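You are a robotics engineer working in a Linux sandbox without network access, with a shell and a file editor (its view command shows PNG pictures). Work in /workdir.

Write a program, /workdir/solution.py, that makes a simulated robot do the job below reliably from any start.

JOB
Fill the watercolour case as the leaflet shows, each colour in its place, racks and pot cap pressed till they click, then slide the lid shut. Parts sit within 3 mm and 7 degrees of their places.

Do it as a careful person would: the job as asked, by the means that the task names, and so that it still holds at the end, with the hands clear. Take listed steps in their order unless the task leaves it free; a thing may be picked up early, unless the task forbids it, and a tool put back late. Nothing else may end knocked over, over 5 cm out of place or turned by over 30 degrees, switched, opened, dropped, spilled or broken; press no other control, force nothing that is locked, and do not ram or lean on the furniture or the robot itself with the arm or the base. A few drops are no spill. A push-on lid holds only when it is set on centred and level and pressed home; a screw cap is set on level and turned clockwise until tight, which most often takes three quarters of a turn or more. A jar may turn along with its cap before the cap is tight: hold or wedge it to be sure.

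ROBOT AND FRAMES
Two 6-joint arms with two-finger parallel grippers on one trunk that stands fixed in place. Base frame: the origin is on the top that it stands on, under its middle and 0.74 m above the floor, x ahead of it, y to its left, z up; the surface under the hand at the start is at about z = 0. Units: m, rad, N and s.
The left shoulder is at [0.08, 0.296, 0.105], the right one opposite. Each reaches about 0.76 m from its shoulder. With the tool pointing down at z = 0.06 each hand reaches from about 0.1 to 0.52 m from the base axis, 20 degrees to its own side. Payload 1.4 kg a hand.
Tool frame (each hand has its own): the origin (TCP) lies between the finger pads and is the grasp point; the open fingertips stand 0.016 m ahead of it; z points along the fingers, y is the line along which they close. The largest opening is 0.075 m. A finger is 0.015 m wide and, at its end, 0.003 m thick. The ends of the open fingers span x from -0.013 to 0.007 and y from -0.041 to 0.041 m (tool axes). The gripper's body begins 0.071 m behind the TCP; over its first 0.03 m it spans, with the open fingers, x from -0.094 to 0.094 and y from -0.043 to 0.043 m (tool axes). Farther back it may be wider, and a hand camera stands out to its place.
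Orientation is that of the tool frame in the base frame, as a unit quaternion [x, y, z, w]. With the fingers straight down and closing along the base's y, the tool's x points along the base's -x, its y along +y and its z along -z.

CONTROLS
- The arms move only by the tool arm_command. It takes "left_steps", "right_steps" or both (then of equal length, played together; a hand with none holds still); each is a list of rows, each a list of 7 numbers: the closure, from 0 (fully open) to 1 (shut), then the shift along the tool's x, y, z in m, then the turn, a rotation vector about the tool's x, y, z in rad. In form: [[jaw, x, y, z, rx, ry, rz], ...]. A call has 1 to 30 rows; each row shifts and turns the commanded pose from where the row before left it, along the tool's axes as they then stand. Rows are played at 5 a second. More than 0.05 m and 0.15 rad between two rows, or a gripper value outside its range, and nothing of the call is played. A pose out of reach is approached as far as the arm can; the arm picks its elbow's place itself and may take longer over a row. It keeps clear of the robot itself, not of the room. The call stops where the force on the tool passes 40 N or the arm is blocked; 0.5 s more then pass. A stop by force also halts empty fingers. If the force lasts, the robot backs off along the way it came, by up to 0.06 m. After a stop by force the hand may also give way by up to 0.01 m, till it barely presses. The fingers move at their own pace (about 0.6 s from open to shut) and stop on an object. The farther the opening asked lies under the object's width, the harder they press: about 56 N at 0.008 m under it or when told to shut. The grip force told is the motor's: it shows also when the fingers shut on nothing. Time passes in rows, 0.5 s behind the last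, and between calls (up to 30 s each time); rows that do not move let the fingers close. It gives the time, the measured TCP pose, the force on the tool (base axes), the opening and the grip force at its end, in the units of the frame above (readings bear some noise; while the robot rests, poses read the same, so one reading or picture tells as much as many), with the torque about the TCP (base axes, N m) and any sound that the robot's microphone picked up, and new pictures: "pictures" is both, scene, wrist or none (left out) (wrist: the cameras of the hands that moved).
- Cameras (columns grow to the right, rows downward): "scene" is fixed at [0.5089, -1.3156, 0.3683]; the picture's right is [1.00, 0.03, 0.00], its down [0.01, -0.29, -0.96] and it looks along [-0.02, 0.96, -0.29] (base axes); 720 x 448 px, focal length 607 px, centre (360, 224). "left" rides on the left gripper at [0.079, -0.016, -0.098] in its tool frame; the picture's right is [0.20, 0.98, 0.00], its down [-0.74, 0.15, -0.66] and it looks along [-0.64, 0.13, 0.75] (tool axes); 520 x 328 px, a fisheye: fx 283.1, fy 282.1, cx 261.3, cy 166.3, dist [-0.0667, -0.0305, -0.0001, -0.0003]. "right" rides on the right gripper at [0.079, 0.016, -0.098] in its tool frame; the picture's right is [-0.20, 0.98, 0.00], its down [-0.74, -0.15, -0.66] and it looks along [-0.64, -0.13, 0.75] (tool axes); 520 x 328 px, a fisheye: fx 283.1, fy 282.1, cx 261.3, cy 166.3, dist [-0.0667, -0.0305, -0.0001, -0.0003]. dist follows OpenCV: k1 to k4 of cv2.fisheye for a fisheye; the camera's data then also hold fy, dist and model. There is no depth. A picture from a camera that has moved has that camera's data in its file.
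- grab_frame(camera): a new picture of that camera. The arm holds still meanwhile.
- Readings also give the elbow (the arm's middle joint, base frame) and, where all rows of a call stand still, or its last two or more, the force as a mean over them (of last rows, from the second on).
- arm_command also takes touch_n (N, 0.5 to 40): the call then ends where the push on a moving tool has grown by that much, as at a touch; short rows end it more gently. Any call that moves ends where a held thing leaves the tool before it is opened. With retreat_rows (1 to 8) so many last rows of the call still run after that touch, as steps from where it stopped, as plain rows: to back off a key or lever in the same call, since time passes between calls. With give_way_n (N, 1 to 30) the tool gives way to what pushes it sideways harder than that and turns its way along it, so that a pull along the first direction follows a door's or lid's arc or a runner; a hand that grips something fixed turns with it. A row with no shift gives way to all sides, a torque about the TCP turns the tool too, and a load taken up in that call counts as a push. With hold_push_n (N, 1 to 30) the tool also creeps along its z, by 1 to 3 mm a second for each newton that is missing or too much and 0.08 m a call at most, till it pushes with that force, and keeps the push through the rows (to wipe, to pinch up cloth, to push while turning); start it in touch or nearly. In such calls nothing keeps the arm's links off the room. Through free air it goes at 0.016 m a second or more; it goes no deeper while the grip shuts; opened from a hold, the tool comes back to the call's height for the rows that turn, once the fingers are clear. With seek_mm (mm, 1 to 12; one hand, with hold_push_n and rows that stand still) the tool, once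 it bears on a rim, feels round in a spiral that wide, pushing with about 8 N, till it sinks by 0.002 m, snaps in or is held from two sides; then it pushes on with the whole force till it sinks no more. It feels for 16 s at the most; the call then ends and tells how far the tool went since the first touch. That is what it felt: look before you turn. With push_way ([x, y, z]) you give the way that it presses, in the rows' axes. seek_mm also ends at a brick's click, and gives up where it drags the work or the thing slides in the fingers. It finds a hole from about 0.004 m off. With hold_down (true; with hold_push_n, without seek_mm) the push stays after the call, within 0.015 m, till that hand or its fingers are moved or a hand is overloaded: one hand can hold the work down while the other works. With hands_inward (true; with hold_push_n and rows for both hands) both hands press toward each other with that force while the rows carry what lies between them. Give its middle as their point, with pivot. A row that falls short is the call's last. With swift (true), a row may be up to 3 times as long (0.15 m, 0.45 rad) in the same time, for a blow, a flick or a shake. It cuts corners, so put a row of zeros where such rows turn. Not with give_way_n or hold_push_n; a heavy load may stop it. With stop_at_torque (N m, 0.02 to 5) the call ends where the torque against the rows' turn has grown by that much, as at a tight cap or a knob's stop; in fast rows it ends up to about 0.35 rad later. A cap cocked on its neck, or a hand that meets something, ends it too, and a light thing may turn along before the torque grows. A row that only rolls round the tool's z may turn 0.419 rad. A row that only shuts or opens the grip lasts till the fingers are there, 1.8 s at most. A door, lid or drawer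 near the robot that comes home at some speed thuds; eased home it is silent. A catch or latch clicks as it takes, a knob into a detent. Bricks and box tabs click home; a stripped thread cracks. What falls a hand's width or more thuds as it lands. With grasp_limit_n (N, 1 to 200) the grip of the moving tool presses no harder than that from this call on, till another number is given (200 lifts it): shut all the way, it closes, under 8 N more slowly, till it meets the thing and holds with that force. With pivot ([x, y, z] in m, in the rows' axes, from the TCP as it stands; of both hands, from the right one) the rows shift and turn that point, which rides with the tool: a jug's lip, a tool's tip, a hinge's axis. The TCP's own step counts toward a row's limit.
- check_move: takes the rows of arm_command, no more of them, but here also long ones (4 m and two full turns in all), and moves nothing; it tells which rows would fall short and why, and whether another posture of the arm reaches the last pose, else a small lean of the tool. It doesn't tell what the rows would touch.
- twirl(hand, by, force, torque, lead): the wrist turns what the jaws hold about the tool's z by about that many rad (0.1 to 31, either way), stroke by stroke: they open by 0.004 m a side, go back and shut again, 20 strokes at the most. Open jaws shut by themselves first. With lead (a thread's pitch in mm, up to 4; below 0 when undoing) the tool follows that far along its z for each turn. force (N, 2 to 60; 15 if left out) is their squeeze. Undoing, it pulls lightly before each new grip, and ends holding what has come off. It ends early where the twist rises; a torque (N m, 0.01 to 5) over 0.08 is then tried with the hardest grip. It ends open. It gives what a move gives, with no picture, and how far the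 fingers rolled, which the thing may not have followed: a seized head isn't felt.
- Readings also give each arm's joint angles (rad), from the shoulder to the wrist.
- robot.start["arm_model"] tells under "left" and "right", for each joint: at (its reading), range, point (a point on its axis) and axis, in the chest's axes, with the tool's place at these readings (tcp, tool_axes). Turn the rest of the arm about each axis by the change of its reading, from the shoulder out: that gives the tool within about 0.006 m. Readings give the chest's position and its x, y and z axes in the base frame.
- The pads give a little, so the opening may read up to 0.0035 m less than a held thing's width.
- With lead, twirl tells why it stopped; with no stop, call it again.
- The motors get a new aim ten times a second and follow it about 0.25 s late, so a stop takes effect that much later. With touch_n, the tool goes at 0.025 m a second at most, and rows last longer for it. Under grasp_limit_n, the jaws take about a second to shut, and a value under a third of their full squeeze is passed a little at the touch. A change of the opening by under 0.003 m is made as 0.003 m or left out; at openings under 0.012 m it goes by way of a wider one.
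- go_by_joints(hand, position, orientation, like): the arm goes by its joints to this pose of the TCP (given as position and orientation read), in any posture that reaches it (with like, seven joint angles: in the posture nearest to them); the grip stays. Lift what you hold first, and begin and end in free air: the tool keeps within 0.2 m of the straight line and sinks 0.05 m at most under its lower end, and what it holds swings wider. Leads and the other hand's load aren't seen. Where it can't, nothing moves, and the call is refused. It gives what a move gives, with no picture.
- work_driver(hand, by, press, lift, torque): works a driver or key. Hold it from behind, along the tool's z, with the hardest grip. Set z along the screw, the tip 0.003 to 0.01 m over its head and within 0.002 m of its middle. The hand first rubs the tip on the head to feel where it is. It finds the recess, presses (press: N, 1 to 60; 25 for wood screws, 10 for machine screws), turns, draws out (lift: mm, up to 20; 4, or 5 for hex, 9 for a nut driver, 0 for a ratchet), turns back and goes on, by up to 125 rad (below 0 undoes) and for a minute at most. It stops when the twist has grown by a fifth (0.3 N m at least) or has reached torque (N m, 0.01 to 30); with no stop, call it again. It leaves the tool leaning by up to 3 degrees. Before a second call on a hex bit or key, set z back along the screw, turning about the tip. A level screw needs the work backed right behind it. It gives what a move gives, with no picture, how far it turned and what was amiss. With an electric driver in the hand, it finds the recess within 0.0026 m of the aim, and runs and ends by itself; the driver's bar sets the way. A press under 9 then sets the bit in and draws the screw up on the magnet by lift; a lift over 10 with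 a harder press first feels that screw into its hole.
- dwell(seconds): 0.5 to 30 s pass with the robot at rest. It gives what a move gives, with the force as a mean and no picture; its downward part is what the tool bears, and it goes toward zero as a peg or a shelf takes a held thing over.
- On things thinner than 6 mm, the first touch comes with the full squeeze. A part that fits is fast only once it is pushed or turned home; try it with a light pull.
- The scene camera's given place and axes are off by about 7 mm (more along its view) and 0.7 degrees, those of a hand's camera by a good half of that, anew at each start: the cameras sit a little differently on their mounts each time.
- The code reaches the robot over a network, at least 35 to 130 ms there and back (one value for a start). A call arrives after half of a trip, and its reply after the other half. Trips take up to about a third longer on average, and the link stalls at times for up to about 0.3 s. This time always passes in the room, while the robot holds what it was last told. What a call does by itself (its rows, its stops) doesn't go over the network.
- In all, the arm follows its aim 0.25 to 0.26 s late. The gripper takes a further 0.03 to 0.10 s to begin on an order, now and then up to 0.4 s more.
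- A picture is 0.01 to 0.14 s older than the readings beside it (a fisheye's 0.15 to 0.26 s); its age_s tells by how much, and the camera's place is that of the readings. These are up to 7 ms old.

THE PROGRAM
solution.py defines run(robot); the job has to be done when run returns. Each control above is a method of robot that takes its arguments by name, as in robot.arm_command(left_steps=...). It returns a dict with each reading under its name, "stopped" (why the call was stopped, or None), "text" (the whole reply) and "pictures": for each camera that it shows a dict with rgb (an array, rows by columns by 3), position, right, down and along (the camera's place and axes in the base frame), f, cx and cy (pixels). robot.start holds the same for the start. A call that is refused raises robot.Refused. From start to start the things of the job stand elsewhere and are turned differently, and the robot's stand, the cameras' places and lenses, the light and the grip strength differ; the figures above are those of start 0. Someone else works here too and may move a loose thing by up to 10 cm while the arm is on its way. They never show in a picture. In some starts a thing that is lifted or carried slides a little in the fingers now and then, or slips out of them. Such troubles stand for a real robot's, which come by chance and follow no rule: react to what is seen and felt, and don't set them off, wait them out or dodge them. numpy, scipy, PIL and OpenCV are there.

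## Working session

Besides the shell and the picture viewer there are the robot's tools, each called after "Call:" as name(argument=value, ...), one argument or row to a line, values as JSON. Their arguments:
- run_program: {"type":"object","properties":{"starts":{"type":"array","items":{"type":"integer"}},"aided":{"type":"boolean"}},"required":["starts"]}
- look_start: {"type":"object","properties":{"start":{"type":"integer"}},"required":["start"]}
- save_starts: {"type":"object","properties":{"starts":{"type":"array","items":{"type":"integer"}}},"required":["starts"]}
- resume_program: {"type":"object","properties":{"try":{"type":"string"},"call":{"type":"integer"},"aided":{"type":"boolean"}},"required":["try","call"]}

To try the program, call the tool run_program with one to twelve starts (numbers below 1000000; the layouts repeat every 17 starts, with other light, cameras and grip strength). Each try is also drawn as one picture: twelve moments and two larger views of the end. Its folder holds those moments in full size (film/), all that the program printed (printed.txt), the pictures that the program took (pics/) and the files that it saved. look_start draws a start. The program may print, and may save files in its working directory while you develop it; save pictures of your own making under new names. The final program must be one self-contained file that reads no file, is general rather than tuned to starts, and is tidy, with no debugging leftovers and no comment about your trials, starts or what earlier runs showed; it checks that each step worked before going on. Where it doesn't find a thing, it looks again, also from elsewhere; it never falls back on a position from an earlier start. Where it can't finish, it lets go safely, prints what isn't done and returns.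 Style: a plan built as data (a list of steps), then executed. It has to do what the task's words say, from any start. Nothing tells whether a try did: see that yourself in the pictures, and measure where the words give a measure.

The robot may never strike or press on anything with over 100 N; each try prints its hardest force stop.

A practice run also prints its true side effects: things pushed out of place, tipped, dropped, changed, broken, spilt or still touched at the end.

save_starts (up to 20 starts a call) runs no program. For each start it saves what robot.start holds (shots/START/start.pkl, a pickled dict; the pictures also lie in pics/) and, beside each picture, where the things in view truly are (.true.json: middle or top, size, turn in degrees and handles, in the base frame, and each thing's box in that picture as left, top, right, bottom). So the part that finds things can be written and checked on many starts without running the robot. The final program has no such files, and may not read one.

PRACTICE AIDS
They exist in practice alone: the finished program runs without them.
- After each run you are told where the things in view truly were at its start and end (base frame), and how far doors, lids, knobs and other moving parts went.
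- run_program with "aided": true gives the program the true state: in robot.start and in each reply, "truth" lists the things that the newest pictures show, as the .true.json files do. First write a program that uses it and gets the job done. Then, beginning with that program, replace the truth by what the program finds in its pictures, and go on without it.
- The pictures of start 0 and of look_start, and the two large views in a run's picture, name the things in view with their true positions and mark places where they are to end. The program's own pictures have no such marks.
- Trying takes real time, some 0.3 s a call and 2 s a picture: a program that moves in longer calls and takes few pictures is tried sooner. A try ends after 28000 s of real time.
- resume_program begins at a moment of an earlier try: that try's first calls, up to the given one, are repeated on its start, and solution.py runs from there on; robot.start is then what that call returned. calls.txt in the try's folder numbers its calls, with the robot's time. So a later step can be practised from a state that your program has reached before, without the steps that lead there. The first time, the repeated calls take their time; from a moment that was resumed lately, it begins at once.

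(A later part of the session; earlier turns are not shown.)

```bash
cd /workdir && sed -i 's/, (0.6, 0.14, 38))/)/' x9.py && ./build.sh dev.py x9.py && cat > t34.py <<'EOF'
import pickle,solution as S,numpy as np
class R:
    def __init__(s,start,log): s.start,s.log=start,iter(log)
    def __getattr__(s,n): return lambda **k: next(s.log)[3]
for st in (0,17,34):
    log=pickle.load(open(f'runs/023_start{st}/log.pkl','rb'))['log']
    w=S.Worker(R(pickle.load(open('shots/0/start.pkl','rb')),log));w.arms[1].read(log[0][3]);S.experiment(w)
    D=pickle.load(open('fr.pkl','rb'));pickle.dump(D,open(f'fr{st}.pkl','wb'))
    print('start',st)
    for place in sorted({d['place'] for d in D}):
        E=[d for d in D if d['place']==place and d['amp']>.02]
        lag=np.array([(d['aim']-d['motor']) for d in E])*1000;sg=np.array([d['sign'] for d in E])
        p=np.array([lag[sg[:,j]>0,j].mean() for j in range(6)]);m=np.array([lag[sg[:,j]<0,j].mean() for j in range(6)])
        res=lag-np.where(sg>0,p,m)
        print(place,'fric',(p-m)/2,'bias',(p+m)/2,'sd',res.std(0))
    for amp in (.006,.012,.025,.05):
        for n in (1,2,4,8):
            E=[d for d in D if d['amp']==amp and d['n']==n]
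            if E and st==0:
                lag=np.array([(d['aim']-d['motor'])*d['sign'] for d in E])*1000;print(amp,n,len(E),lag.mean(0),lag.std(0))
EOF
python t34.py
```

```text
start 0
(0.2, 0.14, 0) fric [ 7.1 12.8 18.2 11.3 12.4 14.3] bias [ 0.5 -2.2 -2.6 -0.8  2.8 -1.1] sd [2.4 3.1 2.8 2.3 1.6 3. ]
(0.32, 0.14, 0) fric [ 7.5 21.3 15.4 11.7 11.  15.9] bias [-1.1 -5.4  0.6 -1.9  2.2 -2.1] sd [1.6 2.5 3.9 3.3 2.1 2.2]
(0.45, 0.13, 8) fric [ 5.2 17.3  4.9  nan 12.2 14.7] bias [ 0.9 -4.8 -4.8  nan  1.3 -2. ] sd [ 3.1 16.  21.6 20.8  2.2  2.9]
0.006 1 5 [ 4.9 18.   6.4 17.6 10.2 13.5] [ 0.9  2.3 12.1  7.9  2.9  2.5]
0.006 2 9 [ 5.3 19.2 12.1 11.  11.3 13.9] [ 1.6  9.8 19.3  7.2  2.8  2.2]
0.006 4 9 [ 7.3 27.6 17.5  0.1 12.8 14.9] [ 2.5 15.5 38.6 17.   2.1  3.7]
0.006 8 6 [ 7.8 17.  14.9 11.3 13.2 14.2] [1.1 5.6 1.1 2.1 2.9 1. ]
0.012 1 7 [ 7.9 19.9 -2.8 24.   9.4 14. ] [ 2.  19.9 26.8 15.5  2.6  3.8]
0.012 2 4 [ 8.2 20.  15.3  7.1  9.3 13.6] [1.3 7.5 5.5 4.8 3.5 1.6]
0.012 4 7 [ 8.  21.9 12.8 11.6 12.8 15.8] [ 1.3  7.4 10.3  6.1  1.1  2.8]
0.012 8 7 [ 8.  28.8  6.5 15.8 11.3 15.5] [ 2.5 11.7 23.4 18.6  3.   2.8]
0.025 1 7 [ 5.  18.6 18.9 20.4 12.9 16.2] [ 1.6  8.2  2.9 14.3  3.8  2.7]
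0.025 2 7 [ 7.4 18.9 13.8 16.1 11.1 15.2] [ 2.5  8.1 10.6 10.1  3.   3.8]
0.025 4 6 [ 7.6 16.6 14.3 18.  10.1 11.9] [ 2.3  8.8  8.3 13.4  0.9  2.4]
0.025 8 8 [ 7.9 22.1 10.9 20.1 11.4 16.9] [ 2.6 16.  18.2 19.1  3.4  3. ]
0.05 1 9 [ 4.7 12.7 12.8 34.9 12.3 14.2] [ 3.  10.  18.7 25.6  2.6  2.4]
0.05 2 8 [ 6.2 13.9  4.6 28.  13.7 15.2] [ 3.  11.4 19.6 27.7  3.2  1.3]
0.05 4 1 [ 6.3 15.4 17.9 10.1  9.9 19.8] [0. 0. 0. 0. 0. 0.]
0.05 8 8 [ 8.  25.4 12.3 22.4 12.  13.6] [ 2.   6.6  8.5 18.9  1.4  3.8]
start 17
(0.2, 0.14, 0) fric [ 6.8 12.7 19.3 11.1 12.1 13.6] bias [ 1.3 -1.8 -1.3 -0.4  0.9 -2.1] sd [2.6 4.2 3.5 2.9 1.7 3.2]
(0.32, 0.14, 0) fric [ 7.7 22.3 16.9 10.6 11.  14.2] bias [ 0.8 -1.7 -3.6 -0.4  1.3 -1.2] sd [2.  4.  5.4 4.1 2.1 1.8]
(0.45, 0.13, 8) fric [ 6.1 16.   1.4  nan 11.8 15. ] bias [  1.7  15.5 -33.9   nan   0.5  -0.9] sd [ 2.8 15.4 33.4 15.4  2.1  2.6]
start 34
(0.2, 0.14, 0) fric [ 7.2 12.6 17.  11.3 11.6 14.1] bias [ 1.7  0.7 -1.5 -3.8  1.4 -3.6] sd [3.3 3.1 5.2 5.  1.4 3.3]
(0.32, 0.14, 0) fric [ 7.2 20.9 17.9 10.2 12.4 14.6] bias [ 0.5 -4.2 -1.9 -0.5  1.1 -3.4] sd [1.7 3.9 4.5 3.8 1.9 3.3]
(0.45, 0.13, 8) fric [ 4.6 26.4 21.3  nan 12.2 14.3] bias [  3.2   6.8 -24.4   nan   1.6  -4.3] sd [ 2.6 16.6 38.2 16.6  2.4  2. ]/workdir/t34.py:13: RuntimeWarning: Mean of empty slice.
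  p=np.array([lag[sg[:,j]>0,j].mean() for j in range(6)]);m=np.array([lag[sg[:,j]<0,j].mean() for j in range(6)])
numpy/_core/_methods.py:144: RuntimeWarning: invalid value encountered in scalar divide
  ret = ret.dtype.type(ret / rcount)
```

```bash
cd /workdir && cat > t35.py <<'EOF'
import pickle,numpy as np
np.set_printoptions(precision=1,suppress=True,linewidth=200)
DS=[pickle.load(open(f'fr{s}.pkl','rb'))[:72] for s in (0,17,34)]
lag=np.array([[(d['aim']-d['motor'])*d['sign']*1000 for d in D] for D in DS]);D=DS[0]
mv=np.array([[(d['motor']-d['m0'])*d['sign']*1000 for d in D] for D in DS])
print('replicate sd',lag.std(0,ddof=1).mean(0))
sg=np.array([[d['sign'] for d in D] for D in DS])
res=lag.copy()
for s in range(3):
  for p in (slice(0,36),slice(36,72)):
    for j in range(6):
        for g in (1,-1):
            m=sg[s,p,j]==g; res[s,p,j][m]-=lag[s,p,j][m].mean()
for amp in (.006,.012,.025,.05):
    for n in (1,2,4,8):
        i=[k for k,d in enumerate(D) if d['amp']==amp and d['n']==n]
        if i: r=res[:,i].reshape(-1,6);print(amp,n,len(r),r.mean(0),r.std(0))
for k in range(36,60): print(D[k]['amp'],D[k]['n'],sg[0,k,1:4],lag[:,k,1],mv[:,k,1],lag[:,k,2],mv[:,k,2],lag[:,k,3])
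EOF
python t35.py
```

```text
replicate sd [1.8 3.  3.6 3.4 2.1 2.7]
0.006 1 9 [-2.1 -0.2 -1.3  1.1 -0.8  0.8] [1.  2.1 1.9 2.1 1.3 2.7]
0.006 2 18 [-1.2 -1.7 -1.7 -0.5 -0.5 -0.3] [1.9 2.7 3.4 4.  2.1 2.5]
0.006 4 18 [-0.2  1.6 -2.1 -0.9 -0.1  0.4] [1.8 2.  2.  2.3 2.4 2.5]
0.006 8 18 [-0.3 -1.4 -2.2  0.5  0.3 -0.9] [1.6 2.9 1.5 3.1 2.2 2. ]
0.012 1 9 [ 0.5 -0.2 -1.3  1.  -0.1 -2.1] [2.4 1.7 4.6 4.6 1.8 3.5]
0.012 2 12 [ 0.8 -0.5 -0.1 -1.5 -0.9  0.5] [1.9 2.6 5.5 3.2 1.6 2.6]
0.012 4 15 [ 1.   1.9  2.2 -1.6 -0.3 -0.2] [1.4 2.8 2.9 3.1 1.1 2.8]
0.012 8 9 [ 0.8  1.4 -0.3 -0.  -0.3  1.3] [1.9 1.9 1.4 2.2 2.6 1.4]
0.025 1 15 [-0.7  1.1  3.6  0.9  1.2  0.7] [2.4 2.3 3.9 4.6 1.5 2. ]
0.025 2 15 [ 0.7 -0.   2.1  0.2 -0.1  0.2] [2.5 2.9 2.7 2.9 1.9 2.9]
0.025 4 12 [-0.2  0.4 -1.1 -1.2  0.1 -1.4] [2.1 3.7 3.4 3.1 1.5 3.3]
0.025 8 12 [ 0.2 -0.  -1.  -0.5 -0.4 -0.2] [2.5 2.9 3.5 3.4 1.9 3.5]
0.05 1 15 [ 0.5 -3.8 -0.2  1.9  0.1  0.4] [2.9 3.5 5.4 4.8 1.6 3. ]
0.05 2 18 [-0.3 -0.4  1.9  0.2 -0.   0.5] [2.4 4.3 4.5 4.1 1.7 2.7]
0.05 4 3 [ 1.   3.3 -1.6  3.9  0.7  2.2] [1.2 3.3 6.7 2.1 2.3 1.8]
0.05 8 18 [ 0.4  1.6  0.8  0.   1.  -0.2] [2.  1.9 3.2 2.5 2.  3.3]
0.025 8 [-1. -1.  1.] [25.1 28.4 25.2] [19.3 16.1 19.2] [20.4 15.1 16.9] [11.5 16.8 15. ] [11.4  5.7  7.6]
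0.05 2 [ 1.  1. -1.] [16.  13.8 13.4] [48.8 51.1 51.4] [10.5 18.  14.1] [40.2 32.7 36.6] [10.3 13.4 10.1]
0.05 2 [ 1. -1.  1.] [19.  14.5 22.5] [47.3 51.8 43.8] [19.8 20.7 25.7] [38.8 37.9 32.9] [13.4  4.3 16.1]
0.006 2 [-1.  1. -1.] [20.3 19.8 19.6] [1.9 2.4 2.7] [14.1 17.9  5.2] [ 5.   1.3 14. ] [ 6.8 10.1  6.7]
0.006 8 [-1.  1.  1.] [21.2 19.5 21.7] [0.8 2.4 0.3] [12.6 17.4 14.3] [ 4.7 -0.   3.1] [10.5 17.7  9.8]
0.025 8 [-1.  1.  1.] [21.3 26.3 25.5] [16.3 11.3 12.1] [10.4 21.8 12.9] [34.  22.6 31.5] [13.3 11.6 13.8]
0.012 4 [-1. -1. -1.] [27.4 18.5 25.6] [ 1.7 10.6  3.5] [17.  21.8 20.7] [5.3 0.5 1.6] [10.6  1.3  8.1]
0.006 2 [-1. -1. -1.] [22.5 22.1 21.7] [0.7 1.1 1.5] [17.  18.5 20.1] [ 2.4  0.8 -0.8] [14.1  6.3  6.2]
0.012 1 [-1. -1.  1.] [22.7 23.7 26.9] [6.7 5.7 2.5] [15.2 15.1 18.9] [8.2 8.4 4.5] [ 7.5 13.   9.1]
0.006 1 [ 1. -1. -1.] [13.9 22.3 21.9] [8.6 0.2 0.6] [13.4 17.1 17.9] [4.8 1.1 0.3] [13.1  7.6 15.7]
0.025 4 [-1.  1. -1.] [24.2 22.3 21.5] [21.  23.  23.7] [14.8  8.6 19.8] [29.2 35.4 24.2] [ 9.2  9.3 13.5]
0.025 8 [-1. -1.  1.] [27.8 24.  22.1] [20.3 24.1 25.9] [13.9 23.8 13.7] [29.2 19.2 29.4] [ 6.7 12.1  3.4]
0.012 8 [-1. -1. -1.] [28.1 23.3 23.4] [2.9 7.8 7.6] [11.4 19.2 18.1] [9.1 1.4 2.5] [14.3  6.1  9.7]
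0.025 2 [ 1.  1. -1.] [11.3 18.  16. ] [37.1 30.4 32.5] [19.9 24.  14.1] [22.7 18.6 28.5] [14.1  6.4 10.8]
0.05 2 [-1. -1. -1.] [29.1 21.8 14.9] [32.3 39.6 46.4] [ 5.5 14.3 21.7] [49.1 40.4 33. ] [21.7 12.7  9.6]
0.012 2 [-1. -1.  1.] [28.6 22.7 26. ] [0.7 6.6 3.2] [12.8 23.3 24.1] [14.   3.5  2.7] [ 5.1 11.5 11. ]
0.012 2 [ 1. -1.  1.] [12.5 20.2 16. ] [16.1  8.3 12.6] [ 7.4 24.6 13.6] [17.3  0.1 11.1] [ 0.2 15.6  3.6]
0.006 2 [ 1. -1.  1.] [14.  24.8 19.3] [10.6 -0.2  5.3] [11.7 20.6 19.4] [ 8.  -0.9  0.3] [ 5.5 18.7  9.5]
0.05 8 [1. 1. 1.] [17.6 23.2 14.7] [51.7 46.  54.6] [17.4 27.2 14.5] [53.2 43.5 56.2] [ 8.6 13.4  4.7]
0.05 8 [-1.  1. -1.] [26.9 26.5 15.9] [44.1 44.6 55.1] [18.3  8.9 18.4] [39.3 48.8 39.2] [10.9  7.4 12.4]
0.012 1 [-1. -1. -1.] [25.4 22.6 23.3] [1.  3.7 3. ] [14.8 14.6  6.5] [ 9.4  9.6 17.7] [11.9  7.1 21.8]
0.006 2 [ 1. -1. -1.] [17.4 22.  22.4] [ 4.7  0.1 -0.4] [13.8 15.5 18.5] [5.  3.3 0.3] [11.2 14.7 16.9]
0.025 4 [-1. -1.  1.] [27.2 27.  32.7] [22.  22.2 16.5] [12.6 15.7 23.1] [27.9 24.7 17.3] [5.7 6.3 6.2]
0.012 8 [-1.  1. -1.] [27.6 27.3 27.4] [0.2 0.5 0.5] [17.4 14.5 14.5] [ 7.9 10.8 10.8] [10.1 10.2 10.2]
```

```bash
cd /workdir && python - <<'EOF'
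from lib import *
np.set_printoptions(precision=2,suppress=True)
for p in ((0.2, 0.14, 0), (0.32, 0.14, 0),(0.13,.13,0),(0.26,.07,0),(0.34,.06,0),(0.42, 0.07, 0), (0.5, 0.08, 15), (0.58, 0.09, 33),(0.66,.1,50)): q=posture(*p);print(p,q,levers(q))
EOF
sed -i 's/for place in .*/for place in ((0.13,.13,0),(0.26,.075,0),(0.34,.075,0),(0.42, 0.08, 3), (0.5, 0.09, 20), (0.58, 0.1, 36),(0.65,.12,52)):/; s/range(36)/range(24)/; s/\[0.006, 0.012, 0.025, 0.05\]/[0.025, 0.035]/; s/\[1, 2, 4, 8\]/[2, 3, 5]/; s/> 0.04, np.sign/> 0.015, np.sign/' x9.py && ./build.sh dev.py x9.py
```

```text
(0.2, 0.14, 0) [ 0.   -0.11  1.87  1.38 -0.    0.  ] [0.22 0.25 0.  ]
(0.32, 0.14, 0) [ 0.    0.36  1.34  1.44 -0.    0.  ] [0.34 0.25 0.  ]
(0.13, 0.13, 0) [ 0.   -0.38  2.11  1.41 -0.    0.  ] [0.15 0.25 0.  ]
(0.26, 0.07, 0) [ 0.    0.14  1.89  1.11 -0.    0.  ] [ 0.28  0.25 -0.  ]
(0.34, 0.06, 0) [ 0.    0.45  1.53  1.16 -0.    0.  ] [0.36 0.25 0.  ]
(0.42, 0.07, 0) [ 0.    0.82  0.89  1.43 -0.    0.  ] [0.44 0.25 0.  ]
(0.5, 0.08, 15) [ 0.    0.97  0.56  1.35 -0.    0.  ] [0.49 0.28 0.03]
(0.58, 0.09, 33) [ 0.    1.01  0.52  1.04 -0.    0.  ] [0.54 0.31 0.07]
(0.66, 0.1, 50) [ 0. nan nan nan -0.  0.] [nan nan nan]
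```

Call:
run_program(
  starts=[0],
)

```text
start 0: the program ran to its end; ended at 292 s after 176 calls; force stops 0; side effects: none; picture: runs/024_start0/film.png
truly, at the start (base frame, m): watercolour case middle [0.394, -0.317, 0.026], turned 71.0 degrees; paint pan middle [0.171, -0.229, 0.013], turned 55.0 degrees; paint pan middle [0.207, -0.104, 0.013], turned -45.0 degrees; paint pan middle [0.194, -0.061, 0.013], turned 137.0 degrees; paint pan middle [0.209, -0.199, 0.013], turned -113.0 degrees; paint pan middle [0.206, 0.014, 0.013], turned 133.0 degrees; paint pan middle [0.161, -0.294, 0.007], turned -25.0 degrees; paint pan middle [0.255, 0.076, 0.013], turned 75.0 degrees; paint pan middle [0.109, -0.178, 0.013], turned -159.0 degrees; paint pan middle [0.156, -0.003, 0.013], turned -171.0 degrees; mixing well middle [0.504, -0.503, 0.015], turned -45.0 degrees; mixing well middle [0.708, -0.622, 0.015], turned 32.0 degrees; rinsing pot middle [0.52, -0.76, 0.012], turned -139.0 degrees; travel brush middle [0.621, -0.54, 0.018], turned -45.0 degrees; sliding lid middle [0.698, -0.462, 0.025], turned -45.0 degrees; pan rack middle [0.308, -0.004, 0.011], turned -45.0 degrees
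truly, at the end (base frame, m): watercolour case middle [0.394, -0.317, 0.026], turned 71.0 degrees; paint pan middle [0.207, -0.104, 0.013], turned -45.0 degrees; paint pan middle [0.194, -0.061, 0.013], turned 137.0 degrees; paint pan middle [0.206, 0.014, 0.013], turned 133.0 degrees; paint pan middle [0.255, 0.076, 0.013], turned 75.0 degrees; paint pan middle [0.156, -0.003, 0.013], turned -171.0 degrees; mixing well middle [0.504, -0.503, 0.015], turned -45.0 degrees; mixing well middle [0.708, -0.622, 0.015], turned 32.0 degrees; rinsing pot middle [0.52, -0.76, 0.012], turned -139.0 degrees; travel brush middle [0.621, -0.54, 0.018], turned -45.0 degrees; sliding lid middle [0.698, -0.462, 0.025], turned -45.0 degrees; pan rack middle [0.308, -0.004, 0.011], turned -45.0 degrees; pan rack middle [0.257, -0.054, 0.011], turned -45.0 degrees; pot cap middle [0.502, -0.588, 0.009], turned -79.0 degrees; parts board middle [0.23, -0.081, 0.003], turned -45.0 degrees; leaflet middle [0.571, -0.029, 0.133], turned -47.0 degrees
```

```bash
cd /workdir && cat > t36.py <<'EOF'
from lib import *
import pickle
np.set_printoptions(precision=1,suppress=True,linewidth=200)
D=pickle.load(open('runs/024_start0/fr.pkl','rb'))
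for place in sorted({d['place'] for d in D}):
    E=[d for d in D if d['place']==place]
    lag=np.array([(d['aim']-d['motor']) for d in E])*1000;sg=np.array([d['sign'] for d in E])
    p=np.array([lag[sg[:,j]>0,j].mean() for j in range(6)]);m=np.array([lag[sg[:,j]<0,j].mean() for j in range(6)])
    res=lag-np.where(sg>0,p,m);q=np.array([d['motor'] for d in E])
    z=np.array([jacobian(np.zeros(3),d['motor'],forward(np.zeros(3),d['motor'])[:3,3])[2]@r for d,r in zip(E,res)])
    print(place,100*levers(q.mean(0)),'fric',(p-m)/2,'bias',(p+m)/2,'sd',res.std(0),'z sd %.1f'%z.std())
EOF
python t36.py
```

```text
(0.13, 0.13, 0) [15.2 24.9 -0.3] fric [ 7.1  8.4 17.9 11.1 11.2 13.5] bias [-0.2 -0.7 -3.2  0.1  1.6  0. ] sd [3.1 2.1 1.7 1.4 2.  2. ] z sd 0.3
(0.26, 0.075, 0) [28.6 24.9  0.2] fric [ 7.5 17.9 17.4 11.2 11.  14.2] bias [ 0.6 -3.7 -1.9 -0.5  1.6 -1.4] sd [2.  2.1 3.  2.2 2.  2.6] z sd 0.5
(0.34, 0.075, 0) [36.6 24.9 -0.2] fric [ 7.  23.  15.9 10.4 11.6 14. ] bias [ 0.2 -4.9 -0.3 -0.7  1.  -1.7] sd [1.6 2.8 3.1 2.3 2.1 2.3] z sd 0.7
(0.42, 0.08, 3) [43.8 25.5  0.4] fric [ 6.7 27.4 16.5 11.  11.6 14.3] bias [-0.1 -6.1 -0.5 -0.8  1.5  0.2] sd [1.8 3.7 6.6 4.2 1.7 2. ] z sd 0.9
(0.5, 0.09, 20) [48.5 29.2  4.3] fric [ 7.  28.8 11.9 14.7 11.6 14. ] bias [ 0.  -7.1  0.7 -0.9  1.1 -0.1] sd [1.4 3.5 4.3 4.3 2.1 2.4] z sd 1.5
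(0.58, 0.1, 36) [53.4 32.4  7.7] fric [ 5.4 28.2  8.4 13.5 11.2 13.9] bias [ -0.3 -11.    9.2  -3.3   1.4  -0.7] sd [1.5 4.3 9.1 4.1 2.6 2. ] z sd 2.3
(0.65, 0.12, 52) [57.2 34.9 10.3] fric [ 5.3 29.9 10.6 14.6 10.4 14.5] bias [ -0.2 -12.9  16.3  -6.9   0.6  -1.2] sd [ 1.5  7.2 14.1  7.5  1.9  1.8] z sd 5.4
```

```bash
cd /workdir && python - <<'EOF'
from dbg2 import *
seen=set()
for s in range(17):
    D=pickle.load(open(PATH[s],'rb'))
    for e in D['log']:
        for t in e['truth'] or []:
            if ('cap' in t['name'] and s not in seen):
                seen.add(s);print(s,{k:v for k,v in t.items() if k not in('box','name')})
            elif t['name'] not in seen: seen.add(t['name']);print(t)
EOF
```

```text
{'name': 'watercolour case', 'centre': [0.394, -0.317, 0.026], 'size': [0.256, 0.15, 0.051], 'yaw': 71.0, 'tilt': 0, 'foot_top_z': [0.0, 0.051]}
{'name': 'paint pan', 'centre': [0.171, -0.229, 0.013], 'size': [0.02, 0.03, 0.014], 'yaw': 55.0, 'tilt': 0, 'foot_top_z': [0.006, 0.02]}
{'name': 'mixing well', 'centre': [0.504, -0.503, 0.015], 'size': [0.032, 0.032, 0.017], 'yaw': -45.0, 'tilt': 0, 'foot_top_z': [0.006, 0.023]}
{'name': 'rinsing pot', 'centre': [0.52, -0.76, 0.012], 'size': [0.038, 0.038, 0.024], 'yaw': -139.0, 'tilt': 0, 'foot_top_z': [0.0, 0.024]}
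{'name': 'travel brush', 'centre': [0.621, -0.54, 0.018], 'size': [0.157, 0.009, 0.009], 'yaw': -45.0, 'tilt': 11, 'foot_top_z': [0.013, 0.024]}
{'name': 'sliding lid', 'centre': [0.698, -0.462, 0.025], 'size': [0.247, 0.137, 0.021], 'yaw': -45.0, 'tilt': 0, 'foot_top_z': [0.014, 0.035]}
{'name': 'pan rack', 'centre': [0.308, -0.004, 0.011], 'size': [0.123, 0.037, 0.01], 'yaw': -45.0, 'tilt': 0, 'foot_top_z': [0.006, 0.016]}
14 {'centre': [0.153, -0.452, 0.005], 'size': [0.044, 0.044, 0.009], 'yaw': 58.0, 'tilt': 0, 'foot_top_z': [0.0, 0.009]}
{'name': 'pot cap', 'centre': [0.153, -0.452, 0.005], 'size': [0.044, 0.044, 0.009], 'yaw': 58.0, 'tilt': 0, 'foot_top_z': [0.0, 0.009]}
{'name': 'parts board', 'centre': [0.359, -0.582, 0.01], 'size': [0.26, 0.31, 0.02], 'yaw': -90.0, 'tilt': 0, 'foot_top_z': [0.0, 0.02]}
```

```bash
cd /workdir && mkdir -p bak/2 && cp -r src dev.py bak/2/
python - <<'EOF'
import re
p='src/d_arm.py';s=open(p).read()
s=s.replace('''FRICTION = 0.001 * np.array([5, 17, 12, 14, 14, 14])     # a motor trails its aim by this much
''','')
s=s.replace('''class Arm:
''','''def friction(q):
    """How far a moving motor trails its aim."""
    shoulder, _, wrist = np.abs(levers(q))
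    return 0.001 * np.array([7, np.clip(66 * shoulder - 2, 8, 30), 16, 11 + 35 * wrist, 11.3, 14])


def droop(q):
    """How far the arm's weight takes a motor past its aim."""
    return np.r_[0, levers(q) * (0.014, 0.005, 0.02), 0, 0]


class Arm:
''')
s=s.replace('''        aims, last, lead = [], self.q, np.clip(self.aim - self.motor, -FRICTION, FRICTION) + PLAY * self.way
        for q in path:
            lead = np.where(np.abs(q - last) > 0.002, np.sign(q - last) * (FRICTION + PLAY), lead)
            last = np.where(np.abs(q - last) > 0.002, q, last)
            aims.append(q - self.bend(q - self.bend(q)) + lead)
''','''        aims, last, play = [], self.q, self.way
        lead = np.clip((self.aim + droop(last) - self.motor) / friction(last), -0.7, 0.7)
        for q in path:
            moves = np.abs(q - last) > 0.002
            lead, play = (np.where(moves, np.sign(q - last), old) for old in (lead, play))
            last = np.where(moves, q, last)
            aims.append(q - self.bend(q - self.bend(q)) + PLAY * play + friction(q) * lead - droop(q))
''')
s=s.replace('''        torques = jacobian(self.root, self.q, apply(self.tool, point))[:3].T @ force
        self.play([self.motor + torques / STIFFNESS + FRICTION * np.clip(torques / STIFFNESS / FRICTION, -1, 1)], **options)
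''','''        strain = jacobian(self.root, self.q, apply(self.tool, point))[:3].T @ force / STIFFNESS
        self.play([self.motor - droop(self.q) + strain + np.clip(strain, -friction(self.q), friction(self.q))], **options)
''')
open(p,'w').write(s)
EOF
./build.sh && cat t18.py && cat runs/022_start9/notes.txt | sed -n 1,60p
```

```text
from t15 import *
for s in map(int,sys.argv[1:]):
    room,views,truth,C=get(s);t=time.time()
    views=[v.without([apply(room.case.T,MM*box_corners(*upright(CASE_LENGTH,CASE_WIDTH,CASE_HEIGHT))),apply(room.leaflet,MM*leaflet_corners())]) for v in views]
    find_parts(room,views,bench_points(room));txt=''
    for p in room.parts:
        near=min(truth,key=lambda t:norm(t[1]-p.middle)+.03*(t[0]!=p.kind.name));d=norm(near[1]-p.middle)
        if d>.012 and p.kind.name not in('rack','cap') or d<.012 and abs(near[2]-tilt_of(p.T)/DEG)>4 and p.kind is not BRUSH_KIND or merit(p)<.58: txt+=' [%s %s m%.2f d%d t%d/%d]'%(p.kind.name,p.colour,merit(p),d*1000,tilt_of(p.T)/DEG,near[2])
    print(s,len(room.parts),'%.0fs'%(time.time()-t),'brush',[fmt(inv(room.boards[1].T)@p.T) for p in room.parts if p.kind is BRUSH_KIND],txt)
    pickle.dump((room.bench,room.leaflet,[b.T for b in room.boards],room.case.T,[(p.kind.name,p.T,p.colour) for p in room.parts],[a.errors for a in room.arms]),open(f'room{s}.pkl','wb'))
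98 CHECKPOINT s2
98 == yellow pan left True
100 spot pan yellow score 0.70 [1.2 -1.5 1.5 | 1.0 0.3 -0.9]
102 spot pan yellow score 0.58 [-0.1 1.6 0.6 | 0.1 0.5 0.5]
102 miss [3.7 -0.4 -0.8 | 0.7 0.5 -0.0]
104 spot pan yellow score 0.56 [0.5 -0.1 0.4 | 0.2 0.1 0.7]
104 miss [3.3 -0.4 -0.6 | 0.8 0.9 0.2]
106 spot pan yellow score 0.55 [-0.6 -0.9 0.1 | -0.1 -0.2 0.2]
106 miss [-0.0 1.1 0.2 | -0.2 0.3 -0.2]
107 gap 29.4 26.5
110 held score 0.62 n 62 [4.0 -0.3 -4.2 | 0.7 4.7 -0.7]
110 case score 0.88 n 641 [-0.8 -0.4 0.3 | -0.2 0.4 -0.2]
110 ways [2.8, 4.0, 5.2, 7.9]
115 case score 0.82 n 438 [-1.0 0.5 0.3 | 0.0 0.5 0.0]
115 OFF [-2.0 2.1 8.1 | 0.2 0.8 -0.1] [1.9 0.2 9. ]
117 held score 0.51 n 62 [-1.9 0.8 1.8 | -0.2 -1.2 0.0]
117 case score 0.87 n 728 [0.6 -0.1 0.9 | -0.0 0.4 0.0]
117 ways [4.4, 5.1, 3.9, 7.9]
122 case score 0.82 n 433 [-0.4 -0.1 0.3 | -0.0 0.5 -0.0]
122 OFF [-1.1 2.7 6.5 | 0.0 0.0 0.1] [1.1 2.9 7.2]
124 held score 0.54 n 62 [0.9 -0.2 -0.8 | 0.1 0.4 0.1]
124 case score 0.87 n 714 [0.4 0.0 0.9 | 0.0 0.5 -0.1]
124 ways [4.2, 5.0, 4.7, 7.9]
129 case score 0.81 n 430 [-0.6 -0.1 0.3 | -0.0 0.5 -0.0]
129 OFF [-1.7 2.5 7.2 | 0.1 0.3 0.1] [ 1.2 -0.6  7.1]
131 held score 0.52 n 62 [-1.0 0.2 0.6 | -0.1 -1.0 0.3]
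131 case score 0.86 n 728 [0.7 -0.2 0.9 | -0.0 0.4 0.1]
131 ways [4.2, 5.2, 4.3, 7.9]
136 case score 0.84 n 423 [-0.9 0.2 0.4 | 0.0 0.6 -0.0]
136 OFF [0.7 -0.0 4.3 | -0.1 -0.0 0.0] [2.9 1.  5.3]
139 case score 0.85 n 715 [0.7 0.1 0.7 | -0.1 0.4 0.1]
139 spot pan yellow score 0.68 [-0.7 -0.8 2.7 | -1.6 2.2 2.0]
139 SEATED [-1.0 -0.2 2.7 | -0.1 2.7 2.0] T(-0.7 0.3 1.3 y1 t0)
139 CHECKPOINT s3
139 == orange pan left True
141 spot pan orange score 0.77 [0.6 -1.2 0.8 | 0.6 -1.2 0.1]
143 spot pan orange score 0.74 [-1.5 1.3 0.4 | 0.7 -0.1 1.0]
143 miss [-1.7 -0.5 -1.9 | 0.4 -0.0 1.3]
145 spot pan orange score 0.74 [1.4 0.1 1.0 | 0.4 -0.4 0.1]
145 miss [0.9 -0.2 2.3 | 0.6 0.4 0.1]
147 spot pan orange score 0.75 [-0.7 0.1 -1.6 | 0.1 0.1 0.2]
147 miss [0.0 -0.2 1.2 | 0.1 0.0 -0.1]
148 gap 29.4 26.3
151 held score 0.60 n 62 [-1.1 1.1 0.6 | -0.5 0.0 0.7]
151 case score 0.86 n 679 [-0.8 0.8 -0.1 | 0.2 0.7 -0.0]
151 ways [1.6, 1.9, 1.5, 1.6]
156 case score 0.83 n 516 [-0.1 -0.5 -0.2 | -0.0 0.6 -0.1]
156 OFF [1.9 1.3 2.0 | -0.1 -0.9 0.2] [-2.8 -0.3  1.5]
159 case score 0.85 n 728 [0.6 -0.0 0.8 | 0.1 0.5 0.1]
159 spot pan orange score 0.80 [0.5 0.6 -0.2 | -0.4 -0.1 0.4]
159 SEATED [0.7 0.2 -0.2 | -0.4 0.1 0.3] T(-0.5 -0.2 1.3 y0 t0)
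159 CHECKPOINT s4
159 == red pan left True
161 spot pan red score 0.83 [0.9 1.2 0.5 | 2.4 0.0 -0.5]
163 spot pan red score 0.77 [-0.3 -0.1 1.2 | 1.2 0.3 -0.5]
163 miss [-0.9 0.7 1.4 | 0.3 1.5 -0.9]
164 gap 29.1 26.5
167 held score 0.64 n 62 [1.1 0.3 -1.6 | 0.3 2.7 -0.3]
167 case score 0.88 n 650 [0.6 1.2 0.2 | 0.2 0.1 0.2]
167 ways [1.4, 3.7, 3.8, 1.4]
```

```bash
cd /workdir && cat > t37.py <<'EOF'
from dl import *
V,log=views_of(sys.argv[1]);ims=[]
def upper(eye,up=UP):
    w=pan_wire(eye,up);return w[w[:,2]>.009]
for c in map(int,sys.argv[2:]):
    v=V[c];k=PAN_KIND
    if v.e['held']: T=v.tool@v.e['hold']
    else: T=min((T for n,T,col in v.e['parts'] if n=='pan'),key=lambda T:norm(T[:3,3]-apply(v.tool,(0,0,.03))))
    turn=both_parts(v.tool);im=canvas(v,4,.8);txt=''
    for wire in (pan_wire,upper):
        f=fit(v,wire,T,turn@np.diag([0.003, 0.001, 0.003, 0.01, 0.05, 0.01])**2@turn.T,(12,8,5,3,2),paint_at(v,k,T),v.off_lens)
        txt+=' %.2f n%d %s'%(f.score,f.count,mm(between(np.eye(4),inv(v.tool)@f.T@inv(rot_y(0))@DOWN if 0 else inv(v.tool@v.e['hold'])@f.T) if v.e['held'] else between(T,f.T)))
    print(c,txt);overlay(im,v,upper,f.T,4,(255,0,255))
    im=crop(im,v,f.T[:3,3]+.008*UP,62,4).copy();cv2.putText(im,str(c),(4,16),0,.55,(0,255,255),2);ims.append(im)
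sheet(ims,3)
EOF
python t37.py 022 106 110 136 151 156 167
```

```text
106  0.60 n62 [-1.2 -2.0 1.5 | -1.6 0.2 -0.5] 0.57 n46 [-1.2 -2.3 1.6 | -2.0 0.3 -0.7]
110  0.61 n62 [-0.6 0.9 1.3 | -0.2 2.3 0.7] 0.68 n46 [-2.1 0.4 2.8 | -0.3 3.6 1.2]
136  0.55 n62 [2.7 0.9 -2.5 | 0.4 5.9 0.2] 0.62 n46 [0.6 0.3 -0.5 | 0.2 7.2 0.5]
151  0.63 n62 [0.0 0.8 1.0 | 0.4 2.0 -0.4] 0.60 n46 [-0.4 0.7 1.3 | 0.2 2.6 -0.4]
156  0.51 n62 [1.9 0.5 -1.5 | 0.5 7.0 -0.2] 0.60 n46 [-0.3 -0.0 0.8 | -0.2 2.1 0.7]
167  0.62 n62 [-1.7 0.2 2.8 | -0.2 3.8 0.4] 0.62 n46 [-0.5 0.5 1.7 | -0.0 2.3 -0.0]
```

View /workdir/pics/a.png

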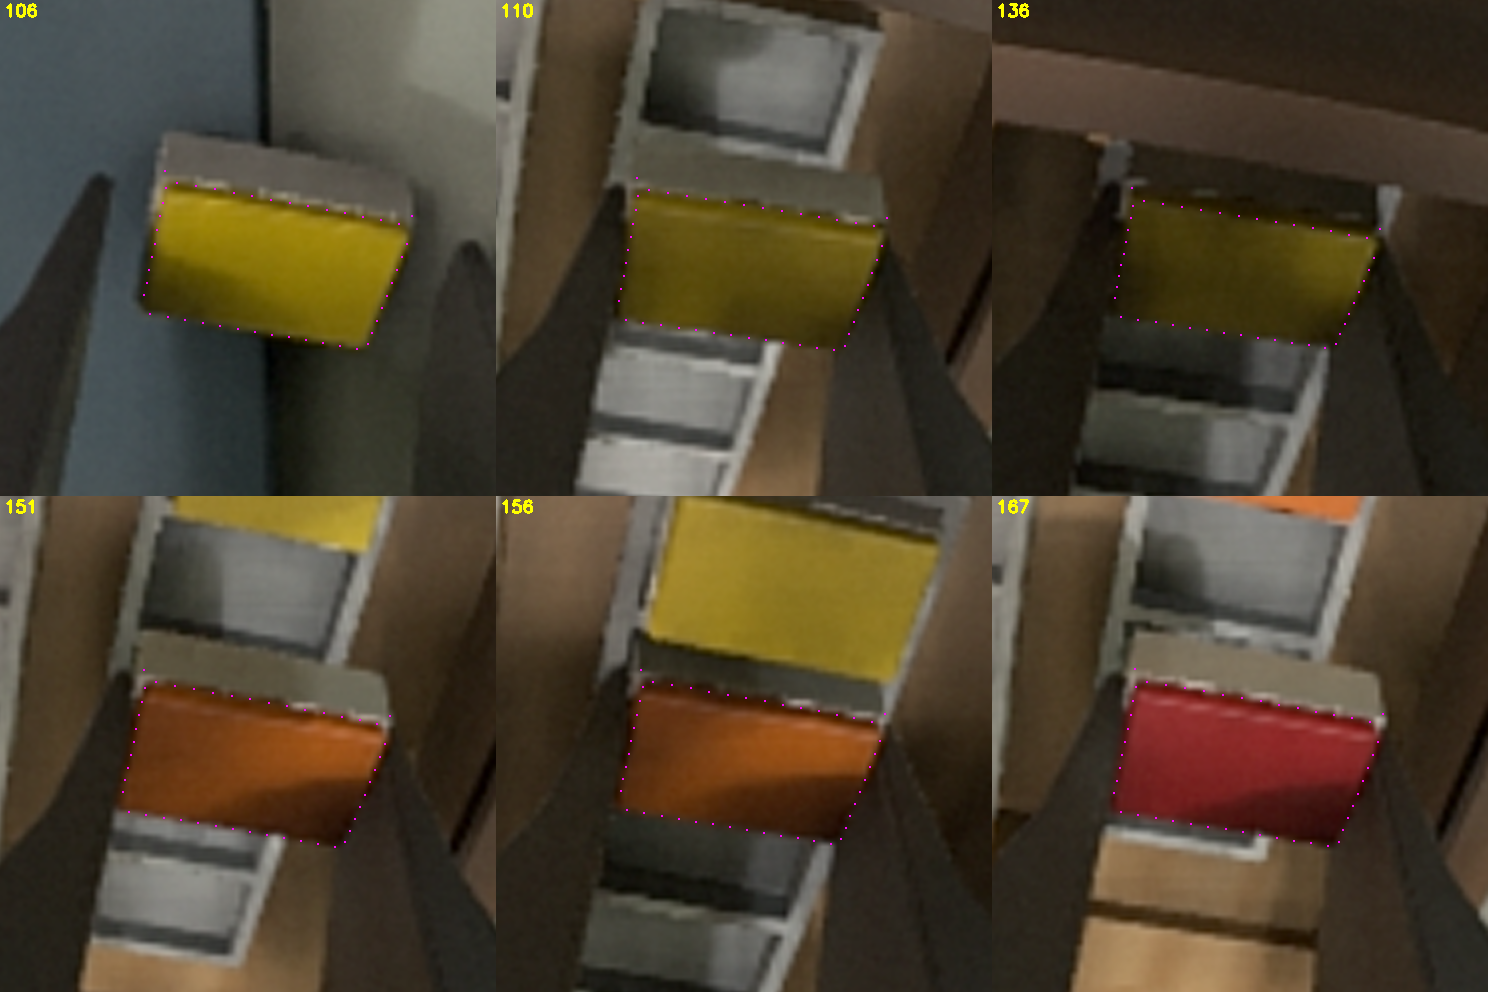

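```bash
cd /workdir && python - <<'EOF'
p='src/j_grasps.py';s=open(p).read()
a=s.index('HOVER, SPARE');b=s.index('def free_spots')
s=s[:a]+'''HOVER, SPARE = 0.055, 0.014


@dataclass(eq=False)
class Grasp:
    T: np.ndarray       # the tool in the part's frame as it takes hold
    shut: np.ndarray    # the same once the fingers have shut and lined the part up
    opening: float
    width: float
    cost: float
    final: bool         # whether the part can be fitted with it


def across(centre, lever, width, swings, turn=np.eye(4), most=30, skews=(0,), cost=0.0):
    """Grasps that close along the y axis of turn, swung about it from straight down and skewed; in mm and degrees."""
    poses = turn @ rot_y(np.multiply(swings, DEG)) @ DOWN
    poses[:, :3, 3] = MM * (centre - poses[:, :3, 2] * lever)
    grasps = []
    for T, swing in zip(poses @ pose(-PAD), swings):
        for skew in skews if abs(swing) < 55 else (0,):
            askew = pose(MM * np.array(centre)) @ rot_z(skew * DEG) @ pose(-MM * np.array(centre))
            grasps.append(Grasp(askew @ T, T, MM * (width + 0.2 * abs(skew)) + SPARE, MM * width,
                                cost + abs(skew) / 20, abs(swing) <= most))
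    return grasps


def by_the_rim(radius, height, wall):
    """Slanting grasps of a cup's near wall, for one that is too far away to be taken across."""
    grasps = []
    for tilt, end in zip(*combinations(np.array([35, 45, 52, 58]) * DEG, HALF_TURN)):
        opening = height * np.sin(tilt) + 6
        T = shift(0, -MM * radius, 0.004) @ rot_x(tilt) @ shift(0, MM * opening / 2, 0.016)
        shut = shift(0, MM * (wall / 2 - radius), MM * 0.4 * height + 0.016)
        grasps.append(Grasp(T @ rot_z(end) @ DOWN, shut @ rot_z(end) @ DOWN, MM * opening, MM * wall, 2, False))
    return grasps


ROUND_ABOUT, FROM_ABOVE, ASKEW = np.arange(-180, 180, 7.5), np.arange(-52.5, 53, 7.5), (0, -12, 12, -24, 24)
GRASPS = {
    "pan": across((0, 0, 7), (5, 9, 4), 30, ROUND_ABOUT, skews=ASKEW) + across((0, 0, 7), (5, 9, 2), 20, ROUND_ABOUT, rot_z(np.pi / 2), -1),
    "rack": across((0, 0, 5), (0, 0, 2.5), 37, FROM_ABOVE, skews=ASKEW[:3]),
    "well": across((0, 0, 8.5), (0, 0, 3), 32, ROUND_ABOUT) + by_the_rim(16, 17, 2.5),
    "pot": across((0, 0, 12), (0, 0, 4), 38, ROUND_ABOUT) + by_the_rim(19, 24, 1.5),
    "cap": across((0, 0, 4.5), (0, 0, 1), 43, FROM_ABOVE),
    "brush": [grasp for end in HALF_TURN for x in (0, -25, 25, -70)
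              for grasp in across((x, 0, 0), (0, 0, 0), 9, FROM_ABOVE, rot_z(end), 30 if abs(x) < 30 else -1, cost=abs(x) / 50)],
    "lid": across((0, 0, 12), (0, 0, 1), 14, FROM_ABOVE, skews=ASKEW[:3]),
}


def hover(T, height=HOVER):
    """The pose that a tool pose is approached from."""
    return pose(height * unit(UP - T[..., :3, 2])) @ T


def grasp_costs(room, arm, part, T, boxes, taking, snug=0.0):
    """For each grasp of a part at T, how awkward it is (infinite: impossible) and which of its equal poses is best."""
    grasps = GRASPS[part.kind.name]
    openings = np.array([grasp.opening - snug for grasp in grasps])[:, None]
    tools = (T @ part.kind.symmetry) @ np.array([grasp.T if taking else grasp.shut for grasp in grasps])[:, None]
    q = inverse(arm.root, np.array([tools, hover(tools, HOVER / 3), hover(tools)]))
    slack = arm.slack(q).min(0)
    tilt = np.arccos(np.clip(-tools[..., 2, 2], -1, 1))
    costs = np.full(slack.shape, np.inf)
    for opening in np.unique(openings):
        chosen = (slack > 0.02) & (tilt < 65 * DEG) & (openings == opening)
        if chosen.any():
            gaps = room.clearance(arm, q[:, chosen], opening, None, boxes, planning=True)
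            gaps = np.minimum(gaps[0] + 0.002, gaps[1:].min(0))
            costs[chosen] = np.where(gaps > 0.002, ramp(gaps, 0.006, 0.002), np.inf)
    costs += (tilt / (45 * DEG)) ** 2 + 0.6 * ramp(slack, 0.25, 0.02) + np.array([grasp.cost for grasp in grasps])[:, None] * taking
    costs += 0.03 * np.nan_to_num(np.abs(q[0, ..., 5]) + 3 * np.abs(q[0, ..., 4]))
    return costs.min(1), costs.argmin(1)


'''+s[b:]
a=s.index('    def options(T');b=s.index('    cost, there = min')
s=s[:a]+'''    def options(T, taking, skip=(), snug=0.0):
        boxes = room.boxes([part, *skip])
        return [T, *map(np.array, zip(*(grasp_costs(room, arm, part, T, boxes, taking, snug) for arm in arms)))]

    def price(a, b):
        return 1.5 + (a[1] + b[1]).min()

    here, goals = options(part.T, True), []
    if seat is not None:
        goals = [options(seat, False, beneath, 0.004)]
        goals[0][1] = 2 * goals[0][1] + np.array([0 if grasp.final else np.inf for grasp in grasps])
    ways = [(price(here, goal), goal) for goal in goals]
    if np.isfinite(here[1]).any() and min([cost for cost, _ in ways], default=np.inf) > 3.5:
        yaws = [0] if kind.round else np.arange(0, (2 if kind is BRUSH_KIND else 1) * np.pi, np.pi / 4)
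        places = [pose(spot) @ rot_z(yaw) for spot in free_spots(room, part, arms) for yaw in yaws]
        stands = [options(place @ kind.rests[0], False) for place in places]
        onward = [min((price(options(stand[0], True), goal) for goal in goals), default=0) for stand in stands]
        ways += [(price(here, stand) + cost, stand) for stand, cost in zip(stands, onward)]
        if not any(np.isfinite(cost) for cost, _ in ways):
            sides = [options(place @ rot_z(end) @ rest, False) for place in places for end in HALF_TURN for rest in kind.rests[1:2]]
            ways += [(price(here, side) + min(price(side, stand) + cost for stand, cost in zip(stands, onward)), side)
                     for side in stands + sides]
'''+s[b:]
open(p,'w').write(s)

p='src/g_room.py';s=open(p).read()
s=s.replace('''    def ground(self, points, soft=0.001):
        """The height of the table or board under points."""
        half = MM * np.array(BOARD_SIZE)
''','''    def ground(self, points, soft=0.001, grow=0.0):
        """The height of the table or board under points."""
        half = MM * np.array(BOARD_SIZE) + grow
''')
s=s.replace('''        gap, boxes = max(arm.gap, arm.opening), self.boxes([arm.held])
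''','''        gap = max(arm.gap, arm.opening)
        boxes = self.boxes([arm.held]) + [(self.bench, (-600, -750, 0), (0, 750, CASE_HEIGHT - 15))]    # the case may be anywhere
''')
open(p,'w').write(s)

p='src/f_parts.py';s=open(p).read()
s=s.replace('''        self.balls = np.c_[(*centres, np.full(len(centres[0]), radius))]
''','''        self.balls = np.c_[(*centres, np.full(len(centres[0]), radius))]

    def upper_wire(self, eye, up=UP):
        """The wire without the low edges of a tall part, which a seat may hide."""
        wire = self.wire(eye, up)
        return wire[wire[:, 2] > self.middle[2] + 0.002] if self.half[2] > 0.006 and up[2] > 0.7 else wire
''')
open(p,'w').write(s)
EOF
./build.sh && python t18.py 2 13 9 0 5 8 12 && python t19.py 0 1 3 4 5 6 8 10 12 16
```

```text
2 18 10s brush ['(-47.1 0.3 17.5 y-89.5 t1.2)'] 
13 18 9s brush ['(-47.4 0.8 17.7 y-89.5 t0.6)'] 
9 18 9s brush ['(-48.3 0.4 17.8 y-90.0 t0.6)'] 
0 18 11s brush ['(-46.5 1.3 17.5 y-89.7 t1.4)']  [rack None m0.64 d5 t11/0] [pan green m0.76 d21 t0/0] [pan red m0.64 d5 t1/19] [pan teal m0.56 d6 t0/0]
5 18 9s brush ['(-48.9 0.9 17.6 y-90.4 t1.2)'] 
8 18 9s brush ['(-46.4 1.2 17.4 y-90.3 t0.1)']  [pan orange m0.66 d6 t7/0]
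12 18 12s brush ['(-48.3 0.4 17.7 y-90.2 t1.2)']  [pan orange m0.54 d9 t0/23]
0 13s  well@0.72:r46>45(6.8)r8>8 pot@0.65:r45>45(5.0)r0>0 brush@0.61:X lid@0.66:r45>45(6.0)r8>8
1 13s  brown@0.08:r23>23(3.7)r0>0 well@0.74:r55>58(7.9)r8>8 brush@0.60:X lid@0.71:X
3 10s  well@0.64:r45>45(6.0)r0>0 brush@0.62:X lid@0.75:X
4 16s  orange@0.46:r14>30(3.8)r0>0 purple@0.12:r10>8(3.2)r0>0 well@0.64:r39>38(4.6)r8>8 pot@0.65:r46>45(5.1)r8>8 brush@0.64:X lid@0.68:X
5 12s  purple@0.12:r34>23(4.7)r0>0 brown@0.09:r8>8(3.2)r0>0 well@0.70:r46>45(6.7)r8>8 brush@0.61:X lid@0.66:X
6 13s  yellow@0.10:r0>0(4.0)r23>23 well@0.62:r38>38(4.5)r8>8 cap@0.73:X brush@0.63:X lid@0.68:X
8 12s  pink@0.46:l22>23(4.0)l0>0 brush@0.33:X
10 11s  pot@0.71:r45>45(6.5)r0>0 cap@0.71:X brush@0.59:X lid@0.75:X
12 12s  red@0.08:r16>15(4.6)r0>0 pot@0.71:r45>45(6.1)r0>0 brush@0.62:X lid@0.68:X
16 11s  well@0.75:X cap@0.67:X brush@0.62:X lid@0.67:X
```

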